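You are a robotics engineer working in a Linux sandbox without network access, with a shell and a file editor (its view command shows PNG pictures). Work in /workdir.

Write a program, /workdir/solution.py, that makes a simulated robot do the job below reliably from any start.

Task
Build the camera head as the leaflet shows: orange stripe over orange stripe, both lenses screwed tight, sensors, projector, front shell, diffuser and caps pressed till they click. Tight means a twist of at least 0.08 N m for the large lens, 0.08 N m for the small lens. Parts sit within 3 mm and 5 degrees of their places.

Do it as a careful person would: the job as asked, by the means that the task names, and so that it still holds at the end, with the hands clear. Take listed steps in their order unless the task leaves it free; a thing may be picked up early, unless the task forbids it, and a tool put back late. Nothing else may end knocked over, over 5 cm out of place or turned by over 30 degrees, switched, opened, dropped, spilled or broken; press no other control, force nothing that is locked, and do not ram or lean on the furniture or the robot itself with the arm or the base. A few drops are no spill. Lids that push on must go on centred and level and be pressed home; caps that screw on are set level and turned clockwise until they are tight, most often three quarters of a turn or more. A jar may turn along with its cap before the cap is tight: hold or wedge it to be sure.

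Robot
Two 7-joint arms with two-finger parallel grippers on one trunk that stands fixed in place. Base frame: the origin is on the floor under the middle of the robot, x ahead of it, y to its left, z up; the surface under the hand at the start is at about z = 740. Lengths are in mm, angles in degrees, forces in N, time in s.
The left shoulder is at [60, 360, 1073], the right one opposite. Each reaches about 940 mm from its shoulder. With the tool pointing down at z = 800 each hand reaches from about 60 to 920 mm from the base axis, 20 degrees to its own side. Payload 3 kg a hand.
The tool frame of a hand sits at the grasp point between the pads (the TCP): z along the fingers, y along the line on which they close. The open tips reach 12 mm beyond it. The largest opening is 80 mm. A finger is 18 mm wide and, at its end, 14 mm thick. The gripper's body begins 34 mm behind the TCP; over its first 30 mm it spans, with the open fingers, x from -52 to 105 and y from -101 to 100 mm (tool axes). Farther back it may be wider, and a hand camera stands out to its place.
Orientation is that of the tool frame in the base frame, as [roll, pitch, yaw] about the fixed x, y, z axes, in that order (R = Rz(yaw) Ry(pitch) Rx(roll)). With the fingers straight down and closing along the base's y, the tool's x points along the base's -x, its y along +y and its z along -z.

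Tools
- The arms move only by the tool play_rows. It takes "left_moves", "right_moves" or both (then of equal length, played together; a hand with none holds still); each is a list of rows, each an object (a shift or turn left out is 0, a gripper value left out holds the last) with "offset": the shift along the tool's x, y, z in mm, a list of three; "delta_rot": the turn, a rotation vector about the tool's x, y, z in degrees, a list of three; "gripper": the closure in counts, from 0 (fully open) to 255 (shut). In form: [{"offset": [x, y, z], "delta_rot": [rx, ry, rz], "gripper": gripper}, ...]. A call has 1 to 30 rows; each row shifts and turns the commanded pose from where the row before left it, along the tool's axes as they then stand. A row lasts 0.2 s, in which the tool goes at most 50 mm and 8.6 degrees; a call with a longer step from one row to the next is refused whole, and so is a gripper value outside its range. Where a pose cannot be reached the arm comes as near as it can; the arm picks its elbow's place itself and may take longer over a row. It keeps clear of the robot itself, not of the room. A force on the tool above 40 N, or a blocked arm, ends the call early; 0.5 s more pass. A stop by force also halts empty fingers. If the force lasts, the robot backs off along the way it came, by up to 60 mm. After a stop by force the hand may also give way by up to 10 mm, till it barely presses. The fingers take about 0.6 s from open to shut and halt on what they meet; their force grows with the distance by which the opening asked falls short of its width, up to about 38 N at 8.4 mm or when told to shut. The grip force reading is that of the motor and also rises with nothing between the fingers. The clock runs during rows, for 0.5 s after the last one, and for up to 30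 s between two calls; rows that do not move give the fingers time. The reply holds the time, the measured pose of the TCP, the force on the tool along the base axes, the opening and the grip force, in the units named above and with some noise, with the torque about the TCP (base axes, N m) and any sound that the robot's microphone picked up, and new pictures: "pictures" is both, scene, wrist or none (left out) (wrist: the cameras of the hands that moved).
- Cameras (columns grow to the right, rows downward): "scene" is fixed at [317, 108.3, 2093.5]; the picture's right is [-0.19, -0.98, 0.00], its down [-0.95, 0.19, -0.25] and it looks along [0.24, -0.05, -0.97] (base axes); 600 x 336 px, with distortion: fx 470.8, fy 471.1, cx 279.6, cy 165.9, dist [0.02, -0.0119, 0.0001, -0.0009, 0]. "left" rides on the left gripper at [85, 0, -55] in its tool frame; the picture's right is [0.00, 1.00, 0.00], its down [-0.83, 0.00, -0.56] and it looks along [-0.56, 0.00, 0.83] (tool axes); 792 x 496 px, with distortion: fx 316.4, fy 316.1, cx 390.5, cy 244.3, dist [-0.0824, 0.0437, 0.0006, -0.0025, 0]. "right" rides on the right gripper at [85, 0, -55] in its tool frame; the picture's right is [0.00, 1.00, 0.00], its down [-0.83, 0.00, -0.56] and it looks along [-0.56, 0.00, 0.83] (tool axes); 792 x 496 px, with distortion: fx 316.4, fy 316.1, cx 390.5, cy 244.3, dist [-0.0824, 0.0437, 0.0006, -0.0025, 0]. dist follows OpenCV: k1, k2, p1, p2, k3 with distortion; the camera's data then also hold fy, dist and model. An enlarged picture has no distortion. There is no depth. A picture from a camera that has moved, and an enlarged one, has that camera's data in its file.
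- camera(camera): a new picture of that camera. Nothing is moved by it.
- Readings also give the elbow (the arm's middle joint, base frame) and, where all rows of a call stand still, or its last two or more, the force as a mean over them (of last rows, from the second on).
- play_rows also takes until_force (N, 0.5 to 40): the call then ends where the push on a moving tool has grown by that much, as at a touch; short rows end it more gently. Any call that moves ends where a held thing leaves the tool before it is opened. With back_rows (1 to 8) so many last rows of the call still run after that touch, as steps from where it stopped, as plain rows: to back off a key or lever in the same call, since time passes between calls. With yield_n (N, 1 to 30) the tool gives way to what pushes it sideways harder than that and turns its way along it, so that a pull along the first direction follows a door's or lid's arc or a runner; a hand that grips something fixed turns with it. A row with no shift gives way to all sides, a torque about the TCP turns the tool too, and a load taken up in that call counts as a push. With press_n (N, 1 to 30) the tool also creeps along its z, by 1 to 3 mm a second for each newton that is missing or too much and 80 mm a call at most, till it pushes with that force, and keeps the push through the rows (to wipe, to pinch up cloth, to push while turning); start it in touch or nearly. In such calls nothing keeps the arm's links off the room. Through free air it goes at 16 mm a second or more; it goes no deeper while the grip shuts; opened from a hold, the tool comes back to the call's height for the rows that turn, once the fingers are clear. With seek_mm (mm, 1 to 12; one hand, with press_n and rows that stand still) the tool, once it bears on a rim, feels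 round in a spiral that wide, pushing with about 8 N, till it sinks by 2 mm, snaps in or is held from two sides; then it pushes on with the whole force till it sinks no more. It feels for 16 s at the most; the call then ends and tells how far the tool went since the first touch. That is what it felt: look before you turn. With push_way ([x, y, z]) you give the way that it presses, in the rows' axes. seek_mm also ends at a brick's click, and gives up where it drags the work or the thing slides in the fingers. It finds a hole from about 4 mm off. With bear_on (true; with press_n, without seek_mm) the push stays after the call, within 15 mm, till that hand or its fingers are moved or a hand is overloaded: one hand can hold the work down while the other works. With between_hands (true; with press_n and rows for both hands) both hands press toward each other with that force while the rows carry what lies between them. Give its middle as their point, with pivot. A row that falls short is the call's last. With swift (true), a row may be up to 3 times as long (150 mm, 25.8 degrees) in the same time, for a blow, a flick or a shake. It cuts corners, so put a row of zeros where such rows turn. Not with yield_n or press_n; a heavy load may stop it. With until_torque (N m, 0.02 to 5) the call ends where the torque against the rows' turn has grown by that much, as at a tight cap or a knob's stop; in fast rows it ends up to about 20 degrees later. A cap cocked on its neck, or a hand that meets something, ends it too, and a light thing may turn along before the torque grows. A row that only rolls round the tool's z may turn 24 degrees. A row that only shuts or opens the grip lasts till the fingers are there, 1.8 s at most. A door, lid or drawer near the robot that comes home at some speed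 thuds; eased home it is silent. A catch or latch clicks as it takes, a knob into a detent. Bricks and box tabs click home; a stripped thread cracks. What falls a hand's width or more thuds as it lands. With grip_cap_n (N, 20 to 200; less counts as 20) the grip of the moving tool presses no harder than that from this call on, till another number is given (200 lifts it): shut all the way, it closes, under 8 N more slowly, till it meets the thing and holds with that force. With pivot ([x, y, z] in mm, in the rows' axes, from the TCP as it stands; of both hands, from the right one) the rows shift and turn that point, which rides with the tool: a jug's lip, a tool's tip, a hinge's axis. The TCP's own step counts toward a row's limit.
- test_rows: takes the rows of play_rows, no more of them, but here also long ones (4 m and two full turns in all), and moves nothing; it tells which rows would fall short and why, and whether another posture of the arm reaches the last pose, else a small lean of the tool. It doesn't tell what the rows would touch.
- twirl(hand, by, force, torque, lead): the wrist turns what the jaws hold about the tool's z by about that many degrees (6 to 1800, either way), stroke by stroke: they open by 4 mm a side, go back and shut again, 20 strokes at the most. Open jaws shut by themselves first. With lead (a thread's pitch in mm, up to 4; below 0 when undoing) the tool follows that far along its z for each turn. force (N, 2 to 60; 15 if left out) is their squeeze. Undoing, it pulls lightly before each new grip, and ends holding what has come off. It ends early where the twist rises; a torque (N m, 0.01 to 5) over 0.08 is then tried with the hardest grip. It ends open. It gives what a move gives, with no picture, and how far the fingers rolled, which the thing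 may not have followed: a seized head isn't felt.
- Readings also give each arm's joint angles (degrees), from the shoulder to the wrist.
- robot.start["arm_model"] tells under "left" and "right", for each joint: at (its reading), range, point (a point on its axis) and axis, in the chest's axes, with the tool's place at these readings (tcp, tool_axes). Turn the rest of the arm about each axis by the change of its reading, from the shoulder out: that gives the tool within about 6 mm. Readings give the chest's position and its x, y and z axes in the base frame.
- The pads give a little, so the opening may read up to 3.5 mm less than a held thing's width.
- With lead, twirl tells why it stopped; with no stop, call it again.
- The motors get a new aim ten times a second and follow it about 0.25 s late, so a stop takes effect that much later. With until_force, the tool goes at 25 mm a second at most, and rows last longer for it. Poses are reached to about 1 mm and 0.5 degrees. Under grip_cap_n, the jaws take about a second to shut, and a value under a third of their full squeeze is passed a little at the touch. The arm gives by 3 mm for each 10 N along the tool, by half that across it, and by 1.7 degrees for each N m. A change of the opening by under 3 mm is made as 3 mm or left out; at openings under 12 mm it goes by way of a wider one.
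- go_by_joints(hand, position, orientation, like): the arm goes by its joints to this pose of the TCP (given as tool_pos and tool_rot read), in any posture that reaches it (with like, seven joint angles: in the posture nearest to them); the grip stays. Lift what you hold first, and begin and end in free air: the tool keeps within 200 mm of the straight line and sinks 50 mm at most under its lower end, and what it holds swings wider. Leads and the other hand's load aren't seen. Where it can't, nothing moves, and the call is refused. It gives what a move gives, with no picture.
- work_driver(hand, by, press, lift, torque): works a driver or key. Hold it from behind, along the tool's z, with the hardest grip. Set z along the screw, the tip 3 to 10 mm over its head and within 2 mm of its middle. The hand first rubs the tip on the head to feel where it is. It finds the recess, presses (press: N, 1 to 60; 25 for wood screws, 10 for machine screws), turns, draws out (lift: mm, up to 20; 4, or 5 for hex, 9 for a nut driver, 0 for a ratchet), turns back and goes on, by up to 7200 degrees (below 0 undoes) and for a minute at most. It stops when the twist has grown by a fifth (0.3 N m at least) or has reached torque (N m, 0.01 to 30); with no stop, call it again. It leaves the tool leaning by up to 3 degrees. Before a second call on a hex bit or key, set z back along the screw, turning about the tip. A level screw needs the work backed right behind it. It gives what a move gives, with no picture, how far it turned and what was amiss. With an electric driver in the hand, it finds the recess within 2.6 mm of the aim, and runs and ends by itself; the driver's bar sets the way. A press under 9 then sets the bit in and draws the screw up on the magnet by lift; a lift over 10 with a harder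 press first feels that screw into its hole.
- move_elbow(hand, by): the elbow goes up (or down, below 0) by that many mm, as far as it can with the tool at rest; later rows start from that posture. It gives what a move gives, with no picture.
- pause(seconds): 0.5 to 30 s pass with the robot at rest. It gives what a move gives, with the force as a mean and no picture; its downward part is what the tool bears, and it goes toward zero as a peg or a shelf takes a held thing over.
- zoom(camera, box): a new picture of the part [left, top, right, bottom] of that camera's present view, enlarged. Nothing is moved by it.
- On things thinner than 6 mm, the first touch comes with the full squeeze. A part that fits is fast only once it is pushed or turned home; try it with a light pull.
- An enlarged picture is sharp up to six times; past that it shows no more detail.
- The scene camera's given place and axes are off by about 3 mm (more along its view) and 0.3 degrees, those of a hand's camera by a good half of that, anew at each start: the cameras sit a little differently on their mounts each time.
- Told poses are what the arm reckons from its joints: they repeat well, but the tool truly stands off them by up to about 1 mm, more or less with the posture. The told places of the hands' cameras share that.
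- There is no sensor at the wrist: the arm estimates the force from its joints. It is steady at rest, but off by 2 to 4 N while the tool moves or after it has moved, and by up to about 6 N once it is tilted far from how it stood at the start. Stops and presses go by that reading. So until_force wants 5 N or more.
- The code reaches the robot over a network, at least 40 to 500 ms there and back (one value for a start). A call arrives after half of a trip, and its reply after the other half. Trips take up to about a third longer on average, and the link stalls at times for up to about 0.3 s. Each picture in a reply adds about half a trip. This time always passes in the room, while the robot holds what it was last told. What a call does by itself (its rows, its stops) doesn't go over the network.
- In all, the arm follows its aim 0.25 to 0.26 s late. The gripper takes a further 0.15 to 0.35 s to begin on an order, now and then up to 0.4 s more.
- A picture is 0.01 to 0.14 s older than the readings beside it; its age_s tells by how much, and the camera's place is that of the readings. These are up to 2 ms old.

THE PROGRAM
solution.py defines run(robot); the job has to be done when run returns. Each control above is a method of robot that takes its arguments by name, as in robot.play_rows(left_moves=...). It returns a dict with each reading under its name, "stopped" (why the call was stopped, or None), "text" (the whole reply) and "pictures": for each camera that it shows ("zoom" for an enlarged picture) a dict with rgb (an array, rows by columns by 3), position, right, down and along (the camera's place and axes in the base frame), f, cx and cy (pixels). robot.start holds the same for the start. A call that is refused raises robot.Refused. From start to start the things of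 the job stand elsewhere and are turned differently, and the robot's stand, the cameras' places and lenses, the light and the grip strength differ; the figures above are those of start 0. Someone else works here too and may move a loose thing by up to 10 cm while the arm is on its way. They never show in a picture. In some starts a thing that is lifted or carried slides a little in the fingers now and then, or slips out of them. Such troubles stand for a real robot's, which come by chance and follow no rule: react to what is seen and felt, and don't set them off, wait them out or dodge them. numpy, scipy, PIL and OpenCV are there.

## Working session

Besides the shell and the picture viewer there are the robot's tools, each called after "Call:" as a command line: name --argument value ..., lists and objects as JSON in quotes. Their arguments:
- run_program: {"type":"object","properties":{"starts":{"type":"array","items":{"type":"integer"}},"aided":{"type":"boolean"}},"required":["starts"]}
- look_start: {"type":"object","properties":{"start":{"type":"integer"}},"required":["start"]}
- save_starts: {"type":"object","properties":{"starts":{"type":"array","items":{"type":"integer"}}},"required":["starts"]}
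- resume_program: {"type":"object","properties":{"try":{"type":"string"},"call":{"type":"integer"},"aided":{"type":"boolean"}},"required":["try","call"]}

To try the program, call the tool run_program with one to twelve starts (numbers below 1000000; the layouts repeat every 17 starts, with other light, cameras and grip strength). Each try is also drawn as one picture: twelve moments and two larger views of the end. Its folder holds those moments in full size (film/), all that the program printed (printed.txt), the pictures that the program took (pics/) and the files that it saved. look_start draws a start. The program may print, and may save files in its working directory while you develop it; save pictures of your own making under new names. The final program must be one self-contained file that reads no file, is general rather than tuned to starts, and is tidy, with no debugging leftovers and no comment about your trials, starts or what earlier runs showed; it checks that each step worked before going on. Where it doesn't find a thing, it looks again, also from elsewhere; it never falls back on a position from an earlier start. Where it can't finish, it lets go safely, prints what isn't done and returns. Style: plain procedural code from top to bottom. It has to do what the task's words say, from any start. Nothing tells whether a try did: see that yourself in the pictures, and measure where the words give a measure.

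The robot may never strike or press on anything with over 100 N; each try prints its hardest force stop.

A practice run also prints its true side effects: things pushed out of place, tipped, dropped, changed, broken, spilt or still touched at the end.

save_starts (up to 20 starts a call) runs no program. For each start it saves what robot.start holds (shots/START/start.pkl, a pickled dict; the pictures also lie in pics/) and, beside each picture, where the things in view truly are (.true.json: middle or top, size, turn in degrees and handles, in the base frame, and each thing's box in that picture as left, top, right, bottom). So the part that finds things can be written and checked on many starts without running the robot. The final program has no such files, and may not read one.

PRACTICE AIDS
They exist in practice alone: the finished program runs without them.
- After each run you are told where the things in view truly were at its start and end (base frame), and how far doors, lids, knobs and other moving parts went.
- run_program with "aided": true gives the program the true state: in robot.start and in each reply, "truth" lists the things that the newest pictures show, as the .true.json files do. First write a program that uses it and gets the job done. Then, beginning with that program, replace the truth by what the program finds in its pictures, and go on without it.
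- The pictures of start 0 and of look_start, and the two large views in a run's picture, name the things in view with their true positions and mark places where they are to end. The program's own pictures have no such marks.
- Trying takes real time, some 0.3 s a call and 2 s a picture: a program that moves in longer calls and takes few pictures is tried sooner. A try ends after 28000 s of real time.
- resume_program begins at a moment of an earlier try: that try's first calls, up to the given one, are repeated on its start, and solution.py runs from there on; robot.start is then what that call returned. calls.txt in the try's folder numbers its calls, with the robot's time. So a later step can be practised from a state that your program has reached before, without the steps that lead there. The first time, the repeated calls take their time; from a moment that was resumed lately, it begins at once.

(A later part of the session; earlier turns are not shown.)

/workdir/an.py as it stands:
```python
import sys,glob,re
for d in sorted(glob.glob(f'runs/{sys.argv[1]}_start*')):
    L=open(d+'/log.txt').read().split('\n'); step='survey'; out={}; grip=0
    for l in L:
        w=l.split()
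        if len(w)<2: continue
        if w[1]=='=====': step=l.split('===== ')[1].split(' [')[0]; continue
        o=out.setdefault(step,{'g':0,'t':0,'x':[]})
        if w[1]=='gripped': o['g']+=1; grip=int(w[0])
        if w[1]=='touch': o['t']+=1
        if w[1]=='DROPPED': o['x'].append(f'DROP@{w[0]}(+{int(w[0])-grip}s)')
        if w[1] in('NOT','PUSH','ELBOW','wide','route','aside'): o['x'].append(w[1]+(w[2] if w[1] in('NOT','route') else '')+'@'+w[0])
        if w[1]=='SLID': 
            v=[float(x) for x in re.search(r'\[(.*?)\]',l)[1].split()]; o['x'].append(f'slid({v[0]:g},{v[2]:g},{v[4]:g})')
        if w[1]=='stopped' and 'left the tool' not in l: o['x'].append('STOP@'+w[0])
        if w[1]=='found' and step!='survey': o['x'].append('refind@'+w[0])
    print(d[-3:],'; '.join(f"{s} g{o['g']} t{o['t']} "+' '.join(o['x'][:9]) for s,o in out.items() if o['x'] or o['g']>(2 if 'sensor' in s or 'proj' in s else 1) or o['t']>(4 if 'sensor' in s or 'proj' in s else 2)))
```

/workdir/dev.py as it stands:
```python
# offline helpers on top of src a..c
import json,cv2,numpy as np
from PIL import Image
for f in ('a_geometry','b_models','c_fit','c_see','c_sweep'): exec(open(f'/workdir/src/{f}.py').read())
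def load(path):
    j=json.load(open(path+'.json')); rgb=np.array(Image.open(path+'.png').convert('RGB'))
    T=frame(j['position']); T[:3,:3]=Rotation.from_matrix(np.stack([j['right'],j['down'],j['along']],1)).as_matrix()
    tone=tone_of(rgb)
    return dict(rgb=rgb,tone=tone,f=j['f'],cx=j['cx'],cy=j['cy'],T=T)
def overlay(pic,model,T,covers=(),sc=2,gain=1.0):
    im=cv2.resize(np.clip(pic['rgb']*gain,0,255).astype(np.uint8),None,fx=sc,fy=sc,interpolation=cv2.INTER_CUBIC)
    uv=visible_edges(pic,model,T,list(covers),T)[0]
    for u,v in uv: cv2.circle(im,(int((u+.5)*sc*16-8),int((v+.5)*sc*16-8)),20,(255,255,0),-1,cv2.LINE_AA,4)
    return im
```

Call:
run_program --starts '[170,171,172,173,174,175,176,177,178,179,180,181]'

```text
start 170: the program ran to its end; ended at 1058 s after 501 calls; force stops 0; side effects: none; picture: runs/045_start170/film.png
truly, at the start (base frame, mm): camera back shell middle [718.0, 29.0, 753.0], turned -7.0 degrees; copper heat block middle [474.0, -2.0, 746.0], turned 94.0 degrees; circuit board middle [750.0, 194.0, 747.0], turned 8.0 degrees; end bumper middle [541.0, -41.0, 762.0], turned 106.0 degrees; end bumper middle [564.0, 168.0, 762.0], turned -131.0 degrees; depth sensor middle [720.0, 133.0, 749.0], turned -90.0 degrees; dot projector middle [791.0, 265.0, 749.0], turned 62.0 degrees; colour sensor middle [661.0, 256.0, 749.0], turned 67.0 degrees; camera front shell middle [584.0, -250.0, 758.0], turned -91.0 degrees; large lens middle [632.0, -64.0, 758.0], turned -105.0 degrees; large lens cap middle [795.0, -126.0, 746.0], turned -75.0 degrees; small lens middle [734.0, -182.0, 752.0], turned 104.0 degrees; small lens cap middle [791.0, -242.0, 746.0], turned 155.0 degrees; projector diffuser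 middle [731.0, -232.0, 747.0], turned -118.0 degrees
truly, at the end (base frame, mm): camera back shell middle [719.0, 35.0, 753.0], turned -31.0 degrees; copper heat block middle [719.0, 34.0, 750.0], turned -31.0 degrees; circuit board middle [719.0, 34.0, 763.0], turned -31.0 degrees; end bumper middle [786.0, -6.0, 765.0], turned -31.0 degrees; end bumper middle [652.0, 75.0, 765.0], turned 150.0 degrees; depth sensor middle [687.0, 54.0, 773.0], turned -31.0 degrees; dot projector middle [719.0, 34.0, 773.0], turned 149.0 degrees; colour sensor middle [752.0, 15.0, 773.0], turned 149.0 degrees; camera front shell middle [719.0, 35.0, 772.0], turned -31.0 degrees; large lens middle [687.0, 54.0, 802.0], turned -55.0 degrees; large lens cap middle [687.0, 54.0, 820.0], turned -76.0 degrees; small lens middle [752.0, 15.0, 799.0], turned 135.0 degrees; small lens cap middle [752.0, 15.0, 814.0], turned 154.0 degrees; projector diffuser middle [719.0, 35.0, 794.0], turned 62.0 degrees
The camera head is built.

start 171: the program ran to its end; ended at 1045 s after 513 calls; force stops 0; side effects: none; picture: runs/045_start171/film.png
truly, at the start (base frame, mm): camera back shell middle [610.0, 49.0, 753.0], turned 5.0 degrees; copper heat block middle [649.0, 180.0, 746.0], turned 25.0 degrees; circuit board middle [427.0, 288.0, 747.0], turned -111.0 degrees; end bumper middle [732.0, 208.0, 762.0], turned 143.0 degrees; end bumper middle [833.0, 350.0, 762.0], turned 54.0 degrees; depth sensor middle [753.0, 56.0, 749.0], turned 150.0 degrees; dot projector middle [672.0, 241.0, 749.0], turned 38.0 degrees; colour sensor middle [627.0, 338.0, 749.0], turned 142.0 degrees; camera front shell middle [523.0, -162.0, 758.0], turned -82.0 degrees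; large lens middle [730.0, -1.0, 758.0], turned -91.0 degrees; large lens cap middle [653.0, -36.0, 746.0], turned -98.0 degrees; small lens middle [683.0, -188.0, 755.0], turned -65.0 degrees; small lens cap middle [750.0, -160.0, 746.0], turned -99.0 degrees; projector diffuser middle [736.0, -227.0, 747.0], turned -81.0 degrees; leaflet middle [904.0, 68.0, 873.0], turned -91.0 degrees
truly, at the end (base frame, mm): camera back shell middle [609.0, 41.0, 753.0], turned -8.0 degrees; copper heat block middle [609.0, 41.0, 750.0], turned -8.0 degrees; circuit board middle [609.0, 41.0, 763.0], turned -8.0 degrees; end bumper middle [532.0, 51.0, 765.0], turned 172.0 degrees; end bumper middle [687.0, 30.0, 765.0], turned -8.0 degrees; depth sensor middle [571.0, 46.0, 773.0], turned -7.0 degrees; dot projector middle [609.0, 41.0, 773.0], turned -7.0 degrees; colour sensor middle [647.0, 36.0, 773.0], turned -8.0 degrees; camera front shell middle [609.0, 41.0, 772.0], turned -8.0 degrees; large lens middle [571.0, 46.0, 802.0], turned -114.0 degrees; large lens cap middle [571.0, 46.0, 820.0], turned -16.0 degrees; small lens middle [647.0, 36.0, 799.0], turned -72.0 degrees; small lens cap middle [647.0, 36.0, 814.0], turned 89.0 degrees; projector diffuser middle [609.0, 41.0, 794.0], turned -156.0 degrees
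The camera head is built.

start 172: the program ran to its end; ended at 873 s after 419 calls; force stops 0; side effects: none; picture: runs/045_start172/film.png
truly, at the start (base frame, mm): camera back shell middle [696.0, -39.0, 753.0], turned 88.0 degrees; copper heat block middle [874.0, 241.0, 746.0], turned -64.0 degrees; circuit board middle [610.0, 172.0, 747.0], turned 3.0 degrees; end bumper middle [766.0, -13.0, 762.0], turned -37.0 degrees; end bumper middle [564.0, -51.0, 762.0], turned 93.0 degrees; depth sensor middle [743.0, 183.0, 749.0], turned -125.0 degrees; dot projector middle [727.0, 93.0, 749.0], turned -117.0 degrees; colour sensor middle [766.0, 237.0, 749.0], turned 111.0 degrees; camera front shell middle [496.0, -268.0, 758.0], turned -82.0 degrees; large lens middle [610.0, -200.0, 758.0], turned -62.0 degrees; large lens cap middle [740.0, -203.0, 746.0], turned -112.0 degrees; small lens middle [679.0, -288.0, 755.0], turned -51.0 degrees; small lens cap middle [797.0, -271.0, 746.0], turned -110.0 degrees; projector diffuser middle [818.0, -202.0, 747.0], turned -120.0 degrees; leaflet middle [956.0, -98.0, 873.0], turned -91.0 degrees
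truly, at the end (base frame, mm): camera back shell middle [699.0, -41.0, 753.0], turned 85.0 degrees; copper heat block middle [698.0, -40.0, 750.0], turned -95.0 degrees; circuit board middle [699.0, -41.0, 763.0], turned 85.0 degrees; end bumper middle [705.0, 37.0, 765.0], turned 85.0 degrees; end bumper middle [691.0, -119.0, 765.0], turned -95.0 degrees; depth sensor middle [695.0, -79.0, 773.0], turned -96.0 degrees; dot projector middle [699.0, -41.0, 773.0], turned -95.0 degrees; colour sensor middle [702.0, -3.0, 773.0], turned -95.0 degrees; camera front shell middle [699.0, -41.0, 772.0], turned 85.0 degrees; large lens middle [695.0, -79.0, 802.0], turned 53.0 degrees; large lens cap middle [695.0, -79.0, 820.0], turned -88.0 degrees; small lens middle [702.0, -3.0, 799.0], turned -52.0 degrees; small lens cap middle [702.0, -3.0, 814.0], turned -55.0 degrees; projector diffuser middle [699.0, -41.0, 794.0], turned 175.0 degrees
The camera head is built.

start 173: the program ran to its end; ended at 853 s after 401 calls; force stops 0; side effects: none; picture: runs/045_start173/film.png
truly, at the start (base frame, mm): camera back shell middle [541.0, -86.0, 753.0], turned -12.0 degrees; copper heat block middle [734.0, -70.0, 746.0], turned 154.0 degrees; circuit board middle [561.0, 58.0, 747.0], turned 130.0 degrees; end bumper middle [505.0, -221.0, 762.0], turned 72.0 degrees; end bumper middle [528.0, 181.0, 762.0], turned 59.0 degrees; depth sensor middle [685.0, -8.0, 749.0], turned -178.0 degrees; dot projector middle [698.0, 161.0, 749.0], turned -119.0 degrees; colour sensor middle [754.0, 239.0, 749.0], turned -20.0 degrees; camera front shell middle [505.0, -356.0, 758.0], turned -63.0 degrees; large lens middle [582.0, -211.0, 758.0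], turned -102.0 degrees; large lens cap middle [744.0, -220.0, 746.0], turned -57.0 degrees; small lens middle [683.0, -297.0, 755.0], turned -107.0 degrees; small lens cap middle [812.0, -336.0, 746.0], turned 171.0 degrees; projector diffuser middle [743.0, -277.0, 747.0], turned 78.0 degrees
truly, at the end (base frame, mm): camera back shell middle [543.0, -85.0, 753.0], turned -21.0 degrees; copper heat block middle [543.0, -85.0, 750.0], turned 159.0 degrees; circuit board middle [543.0, -85.0, 763.0], turned -20.0 degrees; end bumper middle [470.0, -58.0, 765.0], turned 159.0 degrees; end bumper middle [616.0, -113.0, 765.0], turned -21.0 degrees; depth sensor middle [507.0, -72.0, 773.0], turned 160.0 degrees; dot projector middle [543.0, -85.0, 773.0], turned -20.0 degrees; colour sensor middle [579.0, -98.0, 773.0], turned 160.0 degrees; camera front shell middle [543.0, -85.0, 772.0], turned -21.0 degrees; large lens middle [507.0, -72.0, 802.0], turned 15.0 degrees; large lens cap middle [507.0, -72.0, 820.0], turned -48.0 degrees; small lens middle [579.0, -99.0, 799.0], turned -110.0 degrees; small lens cap middle [579.0, -99.0, 814.0], turned -74.0 degrees; projector diffuser middle [543.0, -85.0, 794.0], turned -151.0 degrees
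The camera head is built.

start 174: the program ran to its end; ended at 1330 s after 640 calls; force stops 0; side effects: none; picture: runs/045_start174/film.png
truly, at the start (base frame, mm): camera back shell middle [616.0, -166.0, 753.0], turned -98.0 degrees; copper heat block middle [534.0, -159.0, 746.0], turned -109.0 degrees; circuit board middle [504.0, 164.0, 747.0], turned -171.0 degrees; end bumper middle [769.0, -200.0, 762.0], turned -60.0 degrees; end bumper middle [651.0, 289.0, 762.0], turned -120.0 degrees; depth sensor middle [792.0, 58.0, 749.0], turned -83.0 degrees; dot projector middle [848.0, 95.0, 749.0], turned 141.0 degrees; colour sensor middle [838.0, 193.0, 749.0], turned -109.0 degrees; camera front shell middle [567.0, -442.0, 758.0], turned -89.0 degrees; large lens middle [705.0, -212.0, 758.0], turned -103.0 degrees; large lens cap middle [767.0, -293.0, 746.0], turned -89.0 degrees; small lens middle [544.0, -305.0, 755.0], turned -108.0 degrees; small lens cap middle [626.0, -314.0, 746.0], turned -64.0 degrees; projector diffuser middle [682.0, -279.0, 747.0], turned -5.0 degrees
truly, at the end (base frame, mm): camera back shell middle [598.0, -163.0, 753.0], turned -112.0 degrees; copper heat block middle [598.0, -163.0, 750.0], turned -112.0 degrees; circuit board middle [598.0, -164.0, 763.0], turned -112.0 degrees; end bumper middle [627.0, -91.0, 765.0], turned 68.0 degrees; end bumper middle [569.0, -236.0, 765.0], turned -111.0 degrees; depth sensor middle [613.0, -129.0, 773.0], turned 68.0 degrees; dot projector middle [598.0, -164.0, 773.0], turned 68.0 degrees; colour sensor middle [584.0, -199.0, 773.0], turned -112.0 degrees; camera front shell middle [598.0, -163.0, 772.0], turned -112.0 degrees; large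 lens middle [612.0, -128.0, 802.0], turned 29.0 degrees; large lens cap middle [612.0, -128.0, 820.0], turned -36.0 degrees; small lens middle [584.0, -199.0, 799.0], turned -99.0 degrees; small lens cap middle [584.0, -199.0, 814.0], turned -71.0 degrees; projector diffuser middle [598.0, -163.0, 794.0], turned 122.0 degrees
The camera head is built.

start 175: the program ran to its end; ended at 963 s after 459 calls; force stops 0; side effects: none; picture: runs/045_start175/film.png
truly, at the start (base frame, mm): camera back shell middle [635.0, -112.0, 753.0], turned -102.0 degrees; copper heat block middle [696.0, 13.0, 746.0], turned 97.0 degrees; circuit board middle [377.0, 101.0, 747.0], turned -82.0 degrees; end bumper middle [634.0, 123.0, 762.0], turned 90.0 degrees; end bumper middle [529.0, -110.0, 762.0], turned -41.0 degrees; depth sensor middle [618.0, 57.0, 749.0], turned 62.0 degrees; dot projector middle [620.0, 183.0, 749.0], turned -108.0 degrees; colour sensor middle [754.0, 255.0, 749.0], turned -54.0 degrees; camera front shell middle [509.0, -267.0, 758.0], turned -78.0 degrees; large lens middle [649.0, -246.0, 758.0], turned -99.0 degrees; large lens cap middle [718.0, -254.0, 746.0], turned 70.0 degrees; small lens middle [639.0, -328.0, 752.0], turned -9.0 degrees; small lens cap middle [703.0, -309.0, 746.0], turned -92.0 degrees; projector diffuser middle [681.0, -388.0, 747.0], turned -119.0 degrees; leaflet middle [932.0, -89.0, 873.0], turned -89.0 degrees
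truly, at the end (base frame, mm): camera back shell middle [637.0, -114.0, 753.0], turned -104.0 degrees; copper heat block middle [637.0, -115.0, 750.0], turned 76.0 degrees; end bumper middle [656.0, -39.0, 765.0], turned 76.0 degrees; end bumper middle [618.0, -190.0, 765.0], turned -104.0 degrees; depth sensor middle [646.0, -78.0, 773.0], turned 76.0 degrees; dot projector middle [637.0, -115.0, 773.0], turned -104.0 degrees; colour sensor middle [628.0, -152.0, 773.0], turned 76.0 degrees; camera front shell middle [637.0, -114.0, 772.0], turned -104.0 degrees; large lens middle [646.0, -78.0, 802.0], turned -83.0 degrees; large lens cap middle [646.0, -78.0, 820.0], turned 56.0 degrees; small lens middle [627.0, -151.0, 799.0], turned -98.0 degrees; small lens cap middle [627.0, -151.0, 814.0], turned -91.0 degrees; projector diffuser middle [637.0, -114.0, 794.0], turned 31.0 degrees
The camera head is built.

start 176: the program ran to its end; ended at 1348 s after 688 calls; force stops 0; side effects: none; picture: runs/045_start176/film.png
truly, at the start (base frame, mm): camera back shell middle [681.0, -83.0, 753.0], turned -93.0 degrees; copper heat block middle [718.0, 94.0, 746.0], turned 114.0 degrees; circuit board middle [521.0, 11.0, 747.0], turned -29.0 degrees; end bumper middle [600.0, 202.0, 762.0], turned -166.0 degrees; end bumper middle [667.0, 244.0, 762.0], turned 131.0 degrees; depth sensor middle [754.0, -29.0, 749.0], turned -65.0 degrees; dot projector middle [769.0, 198.0, 749.0], turned -51.0 degrees; colour sensor middle [743.0, 249.0, 749.0], turned 6.0 degrees; camera front shell middle [603.0, -297.0, 758.0], turned -119.0 degrees; large lens middle [806.0, -106.0, 758.0], turned -66.0 degrees; large lens cap middle [802.0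, -221.0, 746.0], turned 103.0 degrees; small lens middle [740.0, -225.0, 755.0], turned -82.0 degrees; small lens cap middle [769.0, -291.0, 746.0], turned -89.0 degrees; projector diffuser middle [704.0, -317.0, 747.0], turned -78.0 degrees; leaflet middle [974.0, 20.0, 873.0], turned -96.0 degrees
truly, at the end (base frame, mm): camera back shell middle [679.0, -82.0, 753.0], turned -96.0 degrees; copper heat block middle [679.0, -82.0, 750.0], turned 84.0 degrees; circuit board middle [679.0, -82.0, 763.0], turned -96.0 degrees; end bumper middle [670.0, -160.0, 765.0], turned -96.0 degrees; end bumper middle [687.0, -4.0, 765.0], turned 84.0 degrees; depth sensor middle [683.0, -44.0, 773.0], turned 84.0 degrees; dot projector middle [679.0, -82.0, 773.0], turned 83.0 degrees; colour sensor middle [675.0, -120.0, 773.0], turned -96.0 degrees; camera front shell middle [679.0, -82.0, 772.0], turned -96.0 degrees; large lens middle [683.0, -44.0, 802.0], turned -154.0 degrees; large lens cap middle [683.0, -44.0, 820.0], turned -176.0 degrees; small lens middle [674.0, -120.0, 799.0], turned 80.0 degrees; small lens cap middle [674.0, -120.0, 814.0], turned -81.0 degrees; projector diffuser middle [679.0, -82.0, 794.0], turned 50.0 degrees
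The camera head is built.

start 177: the program ran to its end; ended at 1055 s after 485 calls; force stops 0; side effects: none; picture: runs/045_start177/film.png
truly, at the start (base frame, mm): camera back shell middle [609.0, -130.0, 753.0], turned -66.0 degrees; copper heat block middle [666.0, 56.0, 746.0], turned -99.0 degrees; circuit board middle [453.0, 214.0, 747.0], turned 29.0 degrees; end bumper middle [668.0, 177.0, 762.0], turned 4.0 degrees; end bumper middle [606.0, 325.0, 762.0], turned -108.0 degrees; depth sensor middle [763.0, -57.0, 749.0], turned -11.0 degrees; dot projector middle [860.0, 82.0, 749.0], turned 48.0 degrees; colour sensor middle [821.0, 235.0, 749.0], turned -81.0 degrees; camera front shell middle [575.0, -341.0, 758.0], turned -98.0 degrees; large lens middle [731.0, -199.0, 758.0], turned -53.0 degrees; large lens cap middle [777.0, -116.0, 746.0], turned -80.0 degrees; small lens middle [678.0, -301.0, 755.0], turned -74.0 degrees; small lens cap middle [749.0, -259.0, 746.0], turned -120.0 degrees; projector diffuser middle [743.0, -406.0, 747.0], turned -17.0 degrees; leaflet middle [937.0, -230.0, 873.0], turned -86.0 degrees
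truly, at the end (base frame, mm): camera back shell middle [606.0, -131.0, 753.0], turned -71.0 degrees; copper heat block middle [606.0, -131.0, 750.0], turned -71.0 degrees; circuit board middle [606.0, -131.0, 763.0], turned -70.0 degrees; end bumper middle [632.0, -205.0, 765.0], turned -70.0 degrees; end bumper middle [580.0, -57.0, 765.0], turned 110.0 degrees; depth sensor middle [593.0, -95.0, 773.0], turned 110.0 degrees; dot projector middle [606.0, -131.0, 773.0], turned -71.0 degrees; colour sensor middle [619.0, -167.0, 773.0], turned -70.0 degrees; camera front shell middle [606.0, -131.0, 772.0], turned -71.0 degrees; large lens middle [594.0, -95.0, 802.0], turned 104.0 degrees; large lens cap middle [594.0, -95.0, 820.0], turned 0.0 degrees; small lens middle [619.0, -167.0, 799.0], turned -9.0 degrees; small lens cap middle [619.0, -167.0, 814.0], turned -116.0 degrees; projector diffuser middle [606.0, -131.0, 794.0], turned 106.0 degrees
The camera head is built.

start 178: the program ran to its end; ended at 860 s after 411 calls; force stops 0; side effects: none; picture: runs/045_start178/film.png
truly, at the start (base frame, mm): camera back shell middle [596.0, 39.0, 753.0], turned 40.0 degrees; copper heat block middle [382.0, 126.0, 746.0], turned -35.0 degrees; circuit board middle [576.0, 203.0, 747.0], turned 41.0 degrees; end bumper middle [750.0, -97.0, 762.0], turned -63.0 degrees; end bumper middle [608.0, 312.0, 762.0], turned -77.0 degrees; depth sensor middle [750.0, 54.0, 749.0], turned -116.0 degrees; dot projector middle [692.0, 193.0, 749.0], turned -56.0 degrees; colour sensor middle [729.0, 320.0, 749.0], turned -105.0 degrees; camera front shell middle [475.0, -236.0, 758.0], turned -71.0 degrees; large lens middle [587.0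, -89.0, 758.0], turned -100.0 degrees; large lens cap middle [694.0, -162.0, 746.0], turned -90.0 degrees; small lens middle [645.0, -169.0, 755.0], turned -99.0 degrees; small lens cap middle [714.0, -215.0, 746.0], turned -158.0 degrees; projector diffuser middle [565.0, -261.0, 747.0], turned -119.0 degrees; leaflet middle [914.0, -14.0, 873.0], turned -96.0 degrees
truly, at the end (base frame, mm): camera back shell middle [601.0, 31.0, 753.0], turned 28.0 degrees; circuit board middle [601.0, 31.0, 763.0], turned 28.0 degrees; end bumper middle [532.0, -6.0, 765.0], turned -153.0 degrees; end bumper middle [671.0, 68.0, 765.0], turned 28.0 degrees; depth sensor middle [568.0, 13.0, 773.0], turned -152.0 degrees; dot projector middle [601.0, 31.0, 773.0], turned 28.0 degrees; colour sensor middle [635.0, 49.0, 773.0], turned -152.0 degrees; camera front shell middle [601.0, 31.0, 772.0], turned 28.0 degrees; large lens middle [568.0, 13.0, 802.0], turned -161.0 degrees; large lens cap middle [568.0, 13.0, 820.0], turned -122.0 degrees; small lens middle [635.0, 49.0, 799.0], turned -114.0 degrees; small lens cap middle [635.0, 49.0, 814.0], turned -160.0 degrees; projector diffuser middle [601.0, 31.0, 794.0], turned -166.0 degrees
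The camera head is built.

start 179: the program ran to its end; ended at 1339 s after 683 calls; force stops 0; side effects: none; picture: runs/045_start179/film.png
truly, at the start (base frame, mm): camera back shell middle [619.0, -57.0, 753.0], turned 83.0 degrees; copper heat block middle [698.0, 52.0, 746.0], turned -152.0 degrees; circuit board middle [643.0, 417.0, 747.0], turned 12.0 degrees; end bumper middle [757.0, 352.0, 762.0], turned -118.0 degrees; end bumper middle [591.0, 65.0, 762.0], turned -81.0 degrees; depth sensor middle [703.0, 115.0, 749.0], turned 129.0 degrees; dot projector middle [843.0, 236.0, 749.0], turned -44.0 degrees; colour sensor middle [893.0, 366.0, 749.0], turned -62.0 degrees; camera front shell middle [490.0, -180.0, 758.0], turned -108.0 degrees; large lens middle [733.0, -40.0, 758.0], turned -74.0 degrees; large lens cap middle [747.0, -113.0, 746.0], turned 39.0 degrees; small lens middle [649.0, -216.0, 752.0], turned 139.0 degrees; small lens cap middle [819.0, -132.0, 746.0], turned -63.0 degrees; projector diffuser middle [623.0, -263.0, 747.0], turned -127.0 degrees
truly, at the end (base frame, mm): camera back shell middle [631.0, -64.0, 753.0], turned 61.0 degrees; copper heat block middle [631.0, -64.0, 750.0], turned -119.0 degrees; circuit board middle [631.0, -64.0, 763.0], turned 61.0 degrees; end bumper middle [593.0, -132.0, 765.0], turned -119.0 degrees; end bumper middle [669.0, 5.0, 765.0], turned 61.0 degrees; depth sensor middle [613.0, -97.0, 773.0], turned 61.0 degrees; dot projector middle [631.0, -64.0, 773.0], turned -119.0 degrees; colour sensor middle [649.0, -30.0, 773.0], turned 61.0 degrees; camera front shell middle [631.0, -64.0, 772.0], turned 61.0 degrees; large lens middle [613.0, -97.0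, 802.0], turned -32.0 degrees; large lens cap middle [613.0, -97.0, 820.0], turned -5.0 degrees; small lens middle [650.0, -30.0, 799.0], turned -114.0 degrees; small lens cap middle [650.0, -30.0, 814.0], turned -32.0 degrees; projector diffuser middle [631.0, -64.0, 794.0], turned -97.0 degrees
The camera head is built.

start 180: the program ran to its end; ended at 1078 s after 461 calls; force stops 0; side effects: none; picture: runs/045_start180/film.png
truly, at the start (base frame, mm): camera back shell middle [662.0, 61.0, 753.0], turned -96.0 degrees; copper heat block middle [659.0, 473.0, 746.0], turned 110.0 degrees; circuit board middle [477.0, 219.0, 747.0], turned -28.0 degrees; end bumper middle [577.0, 142.0, 762.0], turned 32.0 degrees; end bumper middle [426.0, 124.0, 762.0], turned -128.0 degrees; depth sensor middle [738.0, 113.0, 749.0], turned -164.0 degrees; dot projector middle [756.0, 224.0, 749.0], turned 56.0 degrees; colour sensor middle [752.0, 368.0, 749.0], turned -69.0 degrees; camera front shell middle [502.0, -102.0, 758.0], turned -58.0 degrees; large lens middle [598.0, -115.0, 758.0], turned -83.0 degrees; large lens cap middle [750.0, 15.0, 746.0], turned -53.0 degrees; small lens middle [625.0, -63.0, 752.0], turned 7.0 degrees; small lens cap middle [773.0, -205.0, 746.0], turned -53.0 degrees; projector diffuser middle [596.0, -240.0, 747.0], turned 164.0 degrees
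truly, at the end (base frame, mm): camera back shell middle [660.0, 62.0, 753.0], turned -104.0 degrees; copper heat block middle [660.0, 62.0, 750.0], turned 77.0 degrees; circuit board middle [660.0, 62.0, 763.0], turned -103.0 degrees; end bumper middle [677.0, 139.0, 765.0], turned 77.0 degrees; end bumper middle [642.0, -14.0, 765.0], turned -104.0 degrees; depth sensor middle [669.0, 99.0, 773.0], turned 77.0 degrees; dot projector middle [660.0, 62.0, 773.0], turned 77.0 degrees; colour sensor middle [651.0, 25.0, 773.0], turned -103.0 degrees; camera front shell middle [660.0, 62.0, 772.0], turned -104.0 degrees; large lens middle [668.0, 99.0, 802.0], turned -63.0 degrees; large lens cap middle [668.0, 99.0, 820.0], turned 54.0 degrees; small lens middle [651.0, 25.0, 799.0], turned -80.0 degrees; small lens cap middle [651.0, 25.0, 814.0], turned -22.0 degrees; projector diffuser middle [660.0, 62.0, 794.0], turned -165.0 degrees
The camera head is built.

start 181: the program ran to its end; ended at 1218 s after 529 calls; force stops 0; side effects: none; picture: runs/045_start181/film.png
truly, at the start (base frame, mm): camera back shell middle [662.0, -123.0, 753.0], turned -94.0 degrees; copper heat block middle [482.0, -176.0, 746.0], turned 3.0 degrees; circuit board middle [787.0, -120.0, 747.0], turned 115.0 degrees; end bumper middle [569.0, 140.0, 762.0], turned -152.0 degrees; end bumper middle [482.0, -108.0, 762.0], turned 30.0 degrees; depth sensor middle [734.0, 109.0, 749.0], turned -23.0 degrees; dot projector middle [820.0, 165.0, 749.0], turned -85.0 degrees; colour sensor middle [720.0, 251.0, 749.0], turned -138.0 degrees; camera front shell middle [492.0, -331.0, 758.0], turned -114.0 degrees; large lens middle [730.0, -235.0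, 758.0], turned -178.0 degrees; large lens cap middle [806.0, -226.0, 746.0], turned -73.0 degrees; small lens middle [583.0, -266.0, 755.0], turned -91.0 degrees; small lens cap middle [819.0, -316.0, 746.0], turned -121.0 degrees; projector diffuser middle [800.0, -393.0, 747.0], turned -56.0 degrees
truly, at the end (base frame, mm): camera back shell middle [659.0, -126.0, 753.0], turned -107.0 degrees; copper heat block middle [659.0, -126.0, 750.0], turned -107.0 degrees; circuit board middle [659.0, -126.0, 763.0], turned -107.0 degrees; end bumper middle [681.0, -52.0, 765.0], turned 74.0 degrees; end bumper middle [636.0, -201.0, 765.0], turned -106.0 degrees; depth sensor middle [670.0, -90.0, 773.0], turned -107.0 degrees; dot projector middle [659.0, -126.0, 773.0], turned -107.0 degrees; colour sensor middle [648.0, -163.0, 773.0], turned -107.0 degrees; camera front shell middle [659.0, -126.0, 772.0], turned -107.0 degrees; large lens middle [670.0, -90.0, 802.0], turned -179.0 degrees; large lens cap middle [670.0, -90.0, 820.0], turned -61.0 degrees; small lens middle [647.0, -163.0, 799.0], turned -105.0 degrees; small lens cap middle [647.0, -163.0, 814.0], turned -126.0 degrees; projector diffuser middle [659.0, -126.0, 794.0], turned 62.0 degrees
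The camera head is built.
```

```bash
cd /workdir; python3 an.py 045; grep -c CLINGS runs/045_*/log.txt | tr '\n' ' '; grep -h " lifted " runs/045_*/log.txt | awk '{print $4-$3}' | sort -n | awk '{a[NR]=$1} END{print "\n",NR,a[1],a[2],a[5],a[int(NR/2)],a[NR]}'; grep -h -B2 CLINGS runs/045_*/log.txt | cut -c1-100 | head -40
```

```text
170 small lens g2 t1 ; large lens g5 t1 DROP@658(+3s) slid(0.3,0.1,-6.4)
171 depth sensor g4 t4 DROP@167(+4s) slid(-0.4,3.6,0); colour sensor g2 t4 slid(0,2,0.1); second bumper g2 t1 slid(0.2,0.5,1.6); diffuser g1 t2 NOTTHERE@896
172 first bumper g2 t1 
173 colour sensor g2 t5 ; second bumper g1 t3 
174 circuit board g5 t1 DROP@106(+11s) DROP@158(+0s) DROP@216(+0s); depth sensor g2 t4 slid(0.5,1.5,-0.5); dot projector g3 t1 DROP@472(+4s); first bumper g4 t1 wide@690 wide@691 DROP@695(+13s) slid(0,0.2,-2.2); small lens g1 t4 slid(0,1.7,0.5)
175 heat block g1 t1 NOTTHERE@58; small lens g3 t1 
176 second bumper g1 t6 ; small lens g5 t1 DROP@527(+1s) refind@569 DROP@629(+2s) refind@692; large lens g2 t1 NOTTHERE@958; diffuser g1 t5 ; large cap g2 t1 DROP@1244(+4s)
177 circuit board g1 t1 NOTTHERE@102; depth sensor g3 t4 ; first bumper g1 t1 ELBOW@529
178 depth sensor g1 t1 slid(0.5,-1.2,0.1); diffuser g1 t5 
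179 dot projector g2 t4 slid(0.4,-1.3,-0.4); colour sensor g3 t4 slid(-0.7,0.5,0.1); front shell g2 t1 ; second bumper g2 t2 ; small lens g3 t1 slid(-4.1,3.7,2.9) refind@725; large lens g3 t1 
180 depth sensor g1 t1 slid(0,2.6,-0.5); small lens g3 t1 slid(-4.1,3.8,3)
181 dot projector g2 t4 slid(0.2,1.4,-0.3); colour sensor g1 t1 slid(-0.2,2.5,2); second bumper g3 t3 slid(1.2,-0.4,-1.7) NOTHOME@571 slid(-0.1,-4.2,-0.2) NOTHOME@615 NOTHOME@698 DROP@722(+0s); diffuser g1 t2 slid(1.6,-0.9,0.1)
runs/045_start170/log.txt:0 runs/045_start171/log.txt:0 runs/045_start172/log.txt:0 runs/045_start173/log.txt:0 runs/045_start174/log.txt:0 runs/045_start175/log.txt:0 runs/045_start176/log.txt:0 runs/045_start177/log.txt:0 runs/045_start178/log.txt:0 runs/045_start179/log.txt:0 runs/045_start180/log.txt:0 runs/045_start181/log.txt:0 
 204 -5.1 -4.4 -3.3 -0.8 2.5
```

View /workdir/runs/045_start176/film.png

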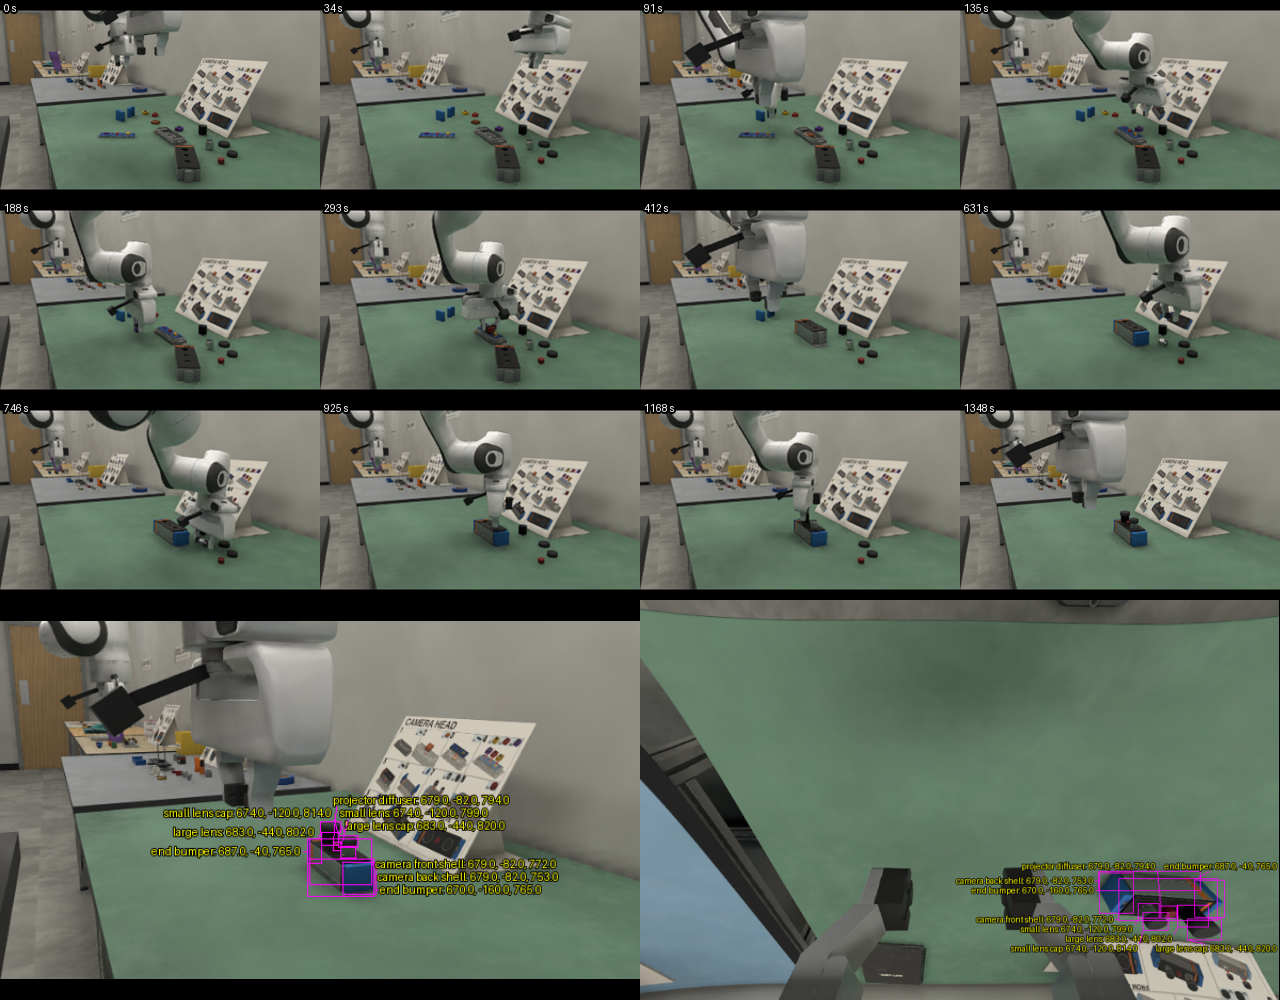

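```bash
cd /workdir && awk '/===== second/{p=1} /===== small lens/{p=0} p' runs/045_start181/log.txt | cut -c1-150 | awk '!s[$1$2$3$4$5]++' | grep -v "lifted\|base 0" | head -70
```

```text
505 ===== second bumper [10 -34 -27 164 -20 48 1] [-3 46 36 94 -34 51 -39]
505 plan second bumper True 29.9 right (180, 0)
515 inspect second bumper 0.99 (482.5 -108.7 740.0 y29.2) [-0.8 -0.4 -0.1] #71
521 at grip True [0.01 0.49 1.13] #72
525 gripped 47.6 37.3
525 in hand 0.85 0.94 [-0.86 0.25 1.24] #73
532 inspect back shell 0.84 (660.3 -122.0 740.0 y-94.6) [0 1.6 -0.3] #74
535 seat 0.85 [0.14 -0.58 1.16 0.55] #75
537 in hand 0.83 0.94 [0.36 -0.15 -0.42] #76
537 SLID second bumper [1.2 0 -0.4 0 -1.7 0] False
544 touch (0.0, 0.0) 41.91 [0.47 -0.37] [0.97 -0.07] [0.8 -0.7 -0.8] False
551 touch (0.0, 0.38) 13.81 [0.85 0.1] [0.35 -0.8] [-0.5 -3.2 -1.5] False
564 pressed [-4.3 -5.1 19.7] 9.7 False
564 home second bumper 0.83 False
571 seated second bumper 0.71 -2.74 #77
571 NOT HOME second bumper -2.7437684497893997
571 plan second bumper True 33.8 right (180, 0)
576 any rest 0.65 0.73 (674.4 -212.5 765.2 y42.0 lean90)
576 inspect second bumper 0.65 (653.2 -199.0 740.2 y-94.6) [-0.7 -0.8 0.1] #78
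584 at grip True [1.42 -0.81 0.08] #79
588 gripped 47.6 38.5
588 in hand 0.47 0.9 [-0.11 -4.2 -0.16] #80
588 SLID second bumper [-0.1 0 -4.2 0 -0.2 0.2] True
593 inspect back shell 0.84 (660.7 -121.3 740.0 y-94.4) [-0.8 0.3 0.2] #81
596 seat 0.93 [0.39 -0.58 1.46 0.5] #82
598 in hand 0.94 0.94 [0.27 -0.25 1.13] #83
609 touch (0.0, 0.0) -0.02 [-0.31 0.01] [0.39 0.11] [-3.1 -0.8 4.5] False
609 home second bumper -0.03 False
615 seated second bumper 0.69 -2.85 #84
615 NOT HOME second bumper -2.8539724890129037
615 plan second bumper True 33.9 right (180, 0)
619 any rest 0.52 0.68 (673.7 -200.9 765.1 y140.6 lean90)
619 inspect second bumper 0.68 (673.7 -200.9 765.1 y140.6 lean90) [0.4 19.1 0.5] #85
619 plan second bumper False 65.4 right (0, -180)
626 any rest 0.54 0.73 (667.1 -182.8 765.1 y116.1 lean90)
626 inspect second bumper 0.73 (667.1 -182.8 765.1 y116.1 lean90) [-17.7 0 0] #86
626 plan second bumper True inf None None
626 drag second bumper 51.5 right (649.3 -195.7 804.0 y80.0 lean165) [-10 -54 0]
657 dragged (641.2 -244.0 779.4 y79.9 lean165) [0.0, 0.7, 0.2]
670 close second bumper 0.96 [654.9 -199.8 765.8] (654.9 -199.8 743.8 y-94.2) #87
686 close second bumper 0.72 [655 -199.9 766.3] (654.8 -199.8 744.3 y-94.4) #90
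698 seated second bumper 0.66 -3.64 #93
698 NOT HOME second bumper -3.6395848821258596
698 plan second bumper True 33.8 right (180, 0)
702 any rest 0.42 0.59 (672.6 -206.6 764.3 y136.5 lean90)
702 inspect second bumper 0.59 (672.6 -206.6 764.3 y136.5 lean90) [6.5 18.3 -6.8] #94
702 plan second bumper False 67.0 right (0, -180)
709 any rest 0.56 0.72 (679.2 -201.5 764.3 y40.9 lean90)
709 inspect second bumper 0.72 (679.2 -201.5 764.3 y40.9 lean90) [-6.4 0 0] #95
718 at grip True [0.51 0.45 -0.89] #96
722 gripped 47.6 37.8
722 DROPPED second bumper 47.6 (657.5 -205.5 776.8 y86.9) (657.4 -205.3 776.4 y86.8)
736 close second bumper 0.9 [658.6 -199.6 765.4] (658.7 -199.5 743.4 y-92.7) #97
753 close second bumper 0.87 [658.5 -199.4 766] (658.7 -199.3 744.0 y-92.7) #100
765 seated second bumper 0.56 39.93 #103
768 seated second bumper 1.0 0.47 #104
```

```bash
cd /workdir && awk '/===== circuit/{p=1} /===== depth/{p=0} p' runs/045_start174/log.txt | cut -c1-150 | awk '!s[$1$2$3$4$5]++' | grep -v "lifted\|base 0" | head -50; awk '$1>=675 && $1<700' runs/045_start174/log.txt | cut -c1-250
```

```text
78 ===== circuit board [2 -32 -18 165 -13 47 -5] [12 28 7 119 -6 33 31]
78 plan circuit board True 22.5 right (180, 0)
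86 inspect circuit board 0.96 (502.7 164.4 740.0 y-170.9) [1 -1.4 0.2] #19
92 at grip True [0.1 -0.04 -0.23] #20
95 gripped 35.5 37.7
95 in hand 0.87 0.87 [-0.05 -0.13 0.39] #21
101 inspect back shell 0.84 (615.1 -165.3 740.0 y-98.0) [-0.4 0.2 0.2] #22
104 inspect back shell 0.85 (615.1 -165.9 740.0 y-98.2) [0.5 0 -0.2] #23
104 seat 0.82 [-0.26 -0.04 -0.01 0.1] #23
106 stopped stopped in row 4 (right hand): the held thing left the tool; the commanded pose is now the measured one
106 DROPPED circuit board 0.0 (615.8 -165.2 823.3 y81.8) (503.6 163.9 779.0 y9.1)
118 close circuit board 0.73 [625.5 -167.7 765.7] (626.4 -167.9 758.2 y-97.8 lean7) #24
135 close circuit board 0.87 [625.4 -167.5 766.2] (626.5 -167.7 758.8 y-97.8 lean8) #27
135 plan circuit board False 46.8 right (-180, 0)
150 inspect circuit board 0.93 (626.7 -167.9 758.8 y-97.9 lean8) [0.2 0.2 -0.1] #30
155 at grip True [-0.01 0.03 0.02] #31
158 gripped 11.1 37.8
158 DROPPED circuit board 11.1 (624.4 -167.7 780.8 y82.1) (624.6 -167.6 779.2 y82.1)
171 close circuit board 0.78 [622.7 -166.9 766.3] (623.8 -167.1 758.9 y-97.6 lean9) #32
188 close circuit board 0.88 [622.9 -166.9 766.4] (624.2 -167.1 759.0 y-97.6 lean10) #35
188 plan circuit board False 55.2 left (0, 0)
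207 inspect circuit board 0.88 (624.5 -168.4 759.0 y-97.7 lean10) [1.2 0.5 -0.2] #38
213 at grip True [-0.05 0.24 0.6] #39
216 gripped 11.1 37.4
216 DROPPED circuit board 11.1 (621.6 -168.3 781.6 y-97.7) (622.0 -167.8 779.9 y-97.7)
232 close circuit board 0.76 [619.8 -167.4 766.6] (620.9 -167.5 759.2 y-98.0 lean8) #40
249 close circuit board 0.88 [620 -167.2 766.5] (621.3 -167.4 759.1 y-97.9 lean10) #43
249 plan circuit board False 68.9 right (180, 30)
264 inspect circuit board 0.87 (621.5 -167.7 759.1 y-98.0 lean10) [0.2 0.2 0] #46
270 at grip True [-0.24 0.74 -0.44] #47
273 gripped 35.5 37.9
273 in hand 0.73 0.73 [-0.33 0.34 -0.09] #48
275 set down circuit board (480.0 -40.0 740.0 y-98.2)
283 in hand 0.74 0.75 [-0.25 0.19 0.04] #49
291 plan circuit board True 53.0 right (180, 0)
295 inspect circuit board 0.97 (480.4 -40.7 740.0 y-97.6) [0.6 0.5 0.5] #50
301 at grip True [-0.01 0.03 -0.02] #51
304 gripped 35.5 38.2
304 in hand 0.88 0.88 [-0.03 -0.06 0.17] #52
309 inspect back shell 0.85 (605.8 -164.1 740.0 y-97.9) [-0.3 0.1 0.1] #53
312 inspect back shell 0.75 (605.7 -164.1 740.0 y-98.2) [0.1 -0.1 -0.3] #54
312 seat 0.82 [0.05 0.06 0.23 0.16] #54
315 in hand 0.86 0.86 [-0.06 -0.02 0.18] #55
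319 touch (0.0, 0.0) 2.74 [-0.67 0] [0.23 -0.4] [0.2 -0.4 0.9] False
319 home circuit board 2.74 False
324 seated circuit board 0.89 -0.23 #56
679 at grip True [0.09 0.04 -0.22] #106
682 gripped 14.4 38.3
682 in hand 0.78 0.86 [-0.2 -0.03 -1.06] #107
684 set down first bumper (520.0 -40.0 740.0 y15.4)
688 in hand 0.25 0.55 [1.87 14.83 -1.78] #108
690 wide right [-0.4 -0.4 -4.9 0.3 0.1 -0.1] 478 26 (519.9 -39.7 788.6 y105.4) [-6.8, 38.8, 39.5, 121.3, -43.9, 34.9, -41.3] chest axes: [[1.0, 0.0, 0.0003], [0.0, 1.0, 0.0001], [-0.0003, -0.0001, 1.0]]
691 wide right [-0.7 -1.1 -4.8 -0.1 0.1 -0.1] 478 26 (519.9 -39.7 788.6 y105.4) [-6.9, 39.1, 39.7, 120.9, -43.5, 35.4, -41.8] chest axes: [[1.0, 0.0, 0.0005], [0.0, 1.0, 0.0], [-0.0005, 0.0, 1.0]]
692 stopped stopped in row 2 (right hand): the held thing left the tool; the commanded pose is now the measured one
692 set down first bumper (480.0 -80.0 740.0 y15.4)
695 DROPPED first bumper 0.0 (479.7 -80.1 807.2 y105.5) (520.8 -38.8 793.4 y105.5)
```

```bash
cd /workdir && python3 k.py 045_start181 77,78,84,85,93,104
```

```text
(no output)
```

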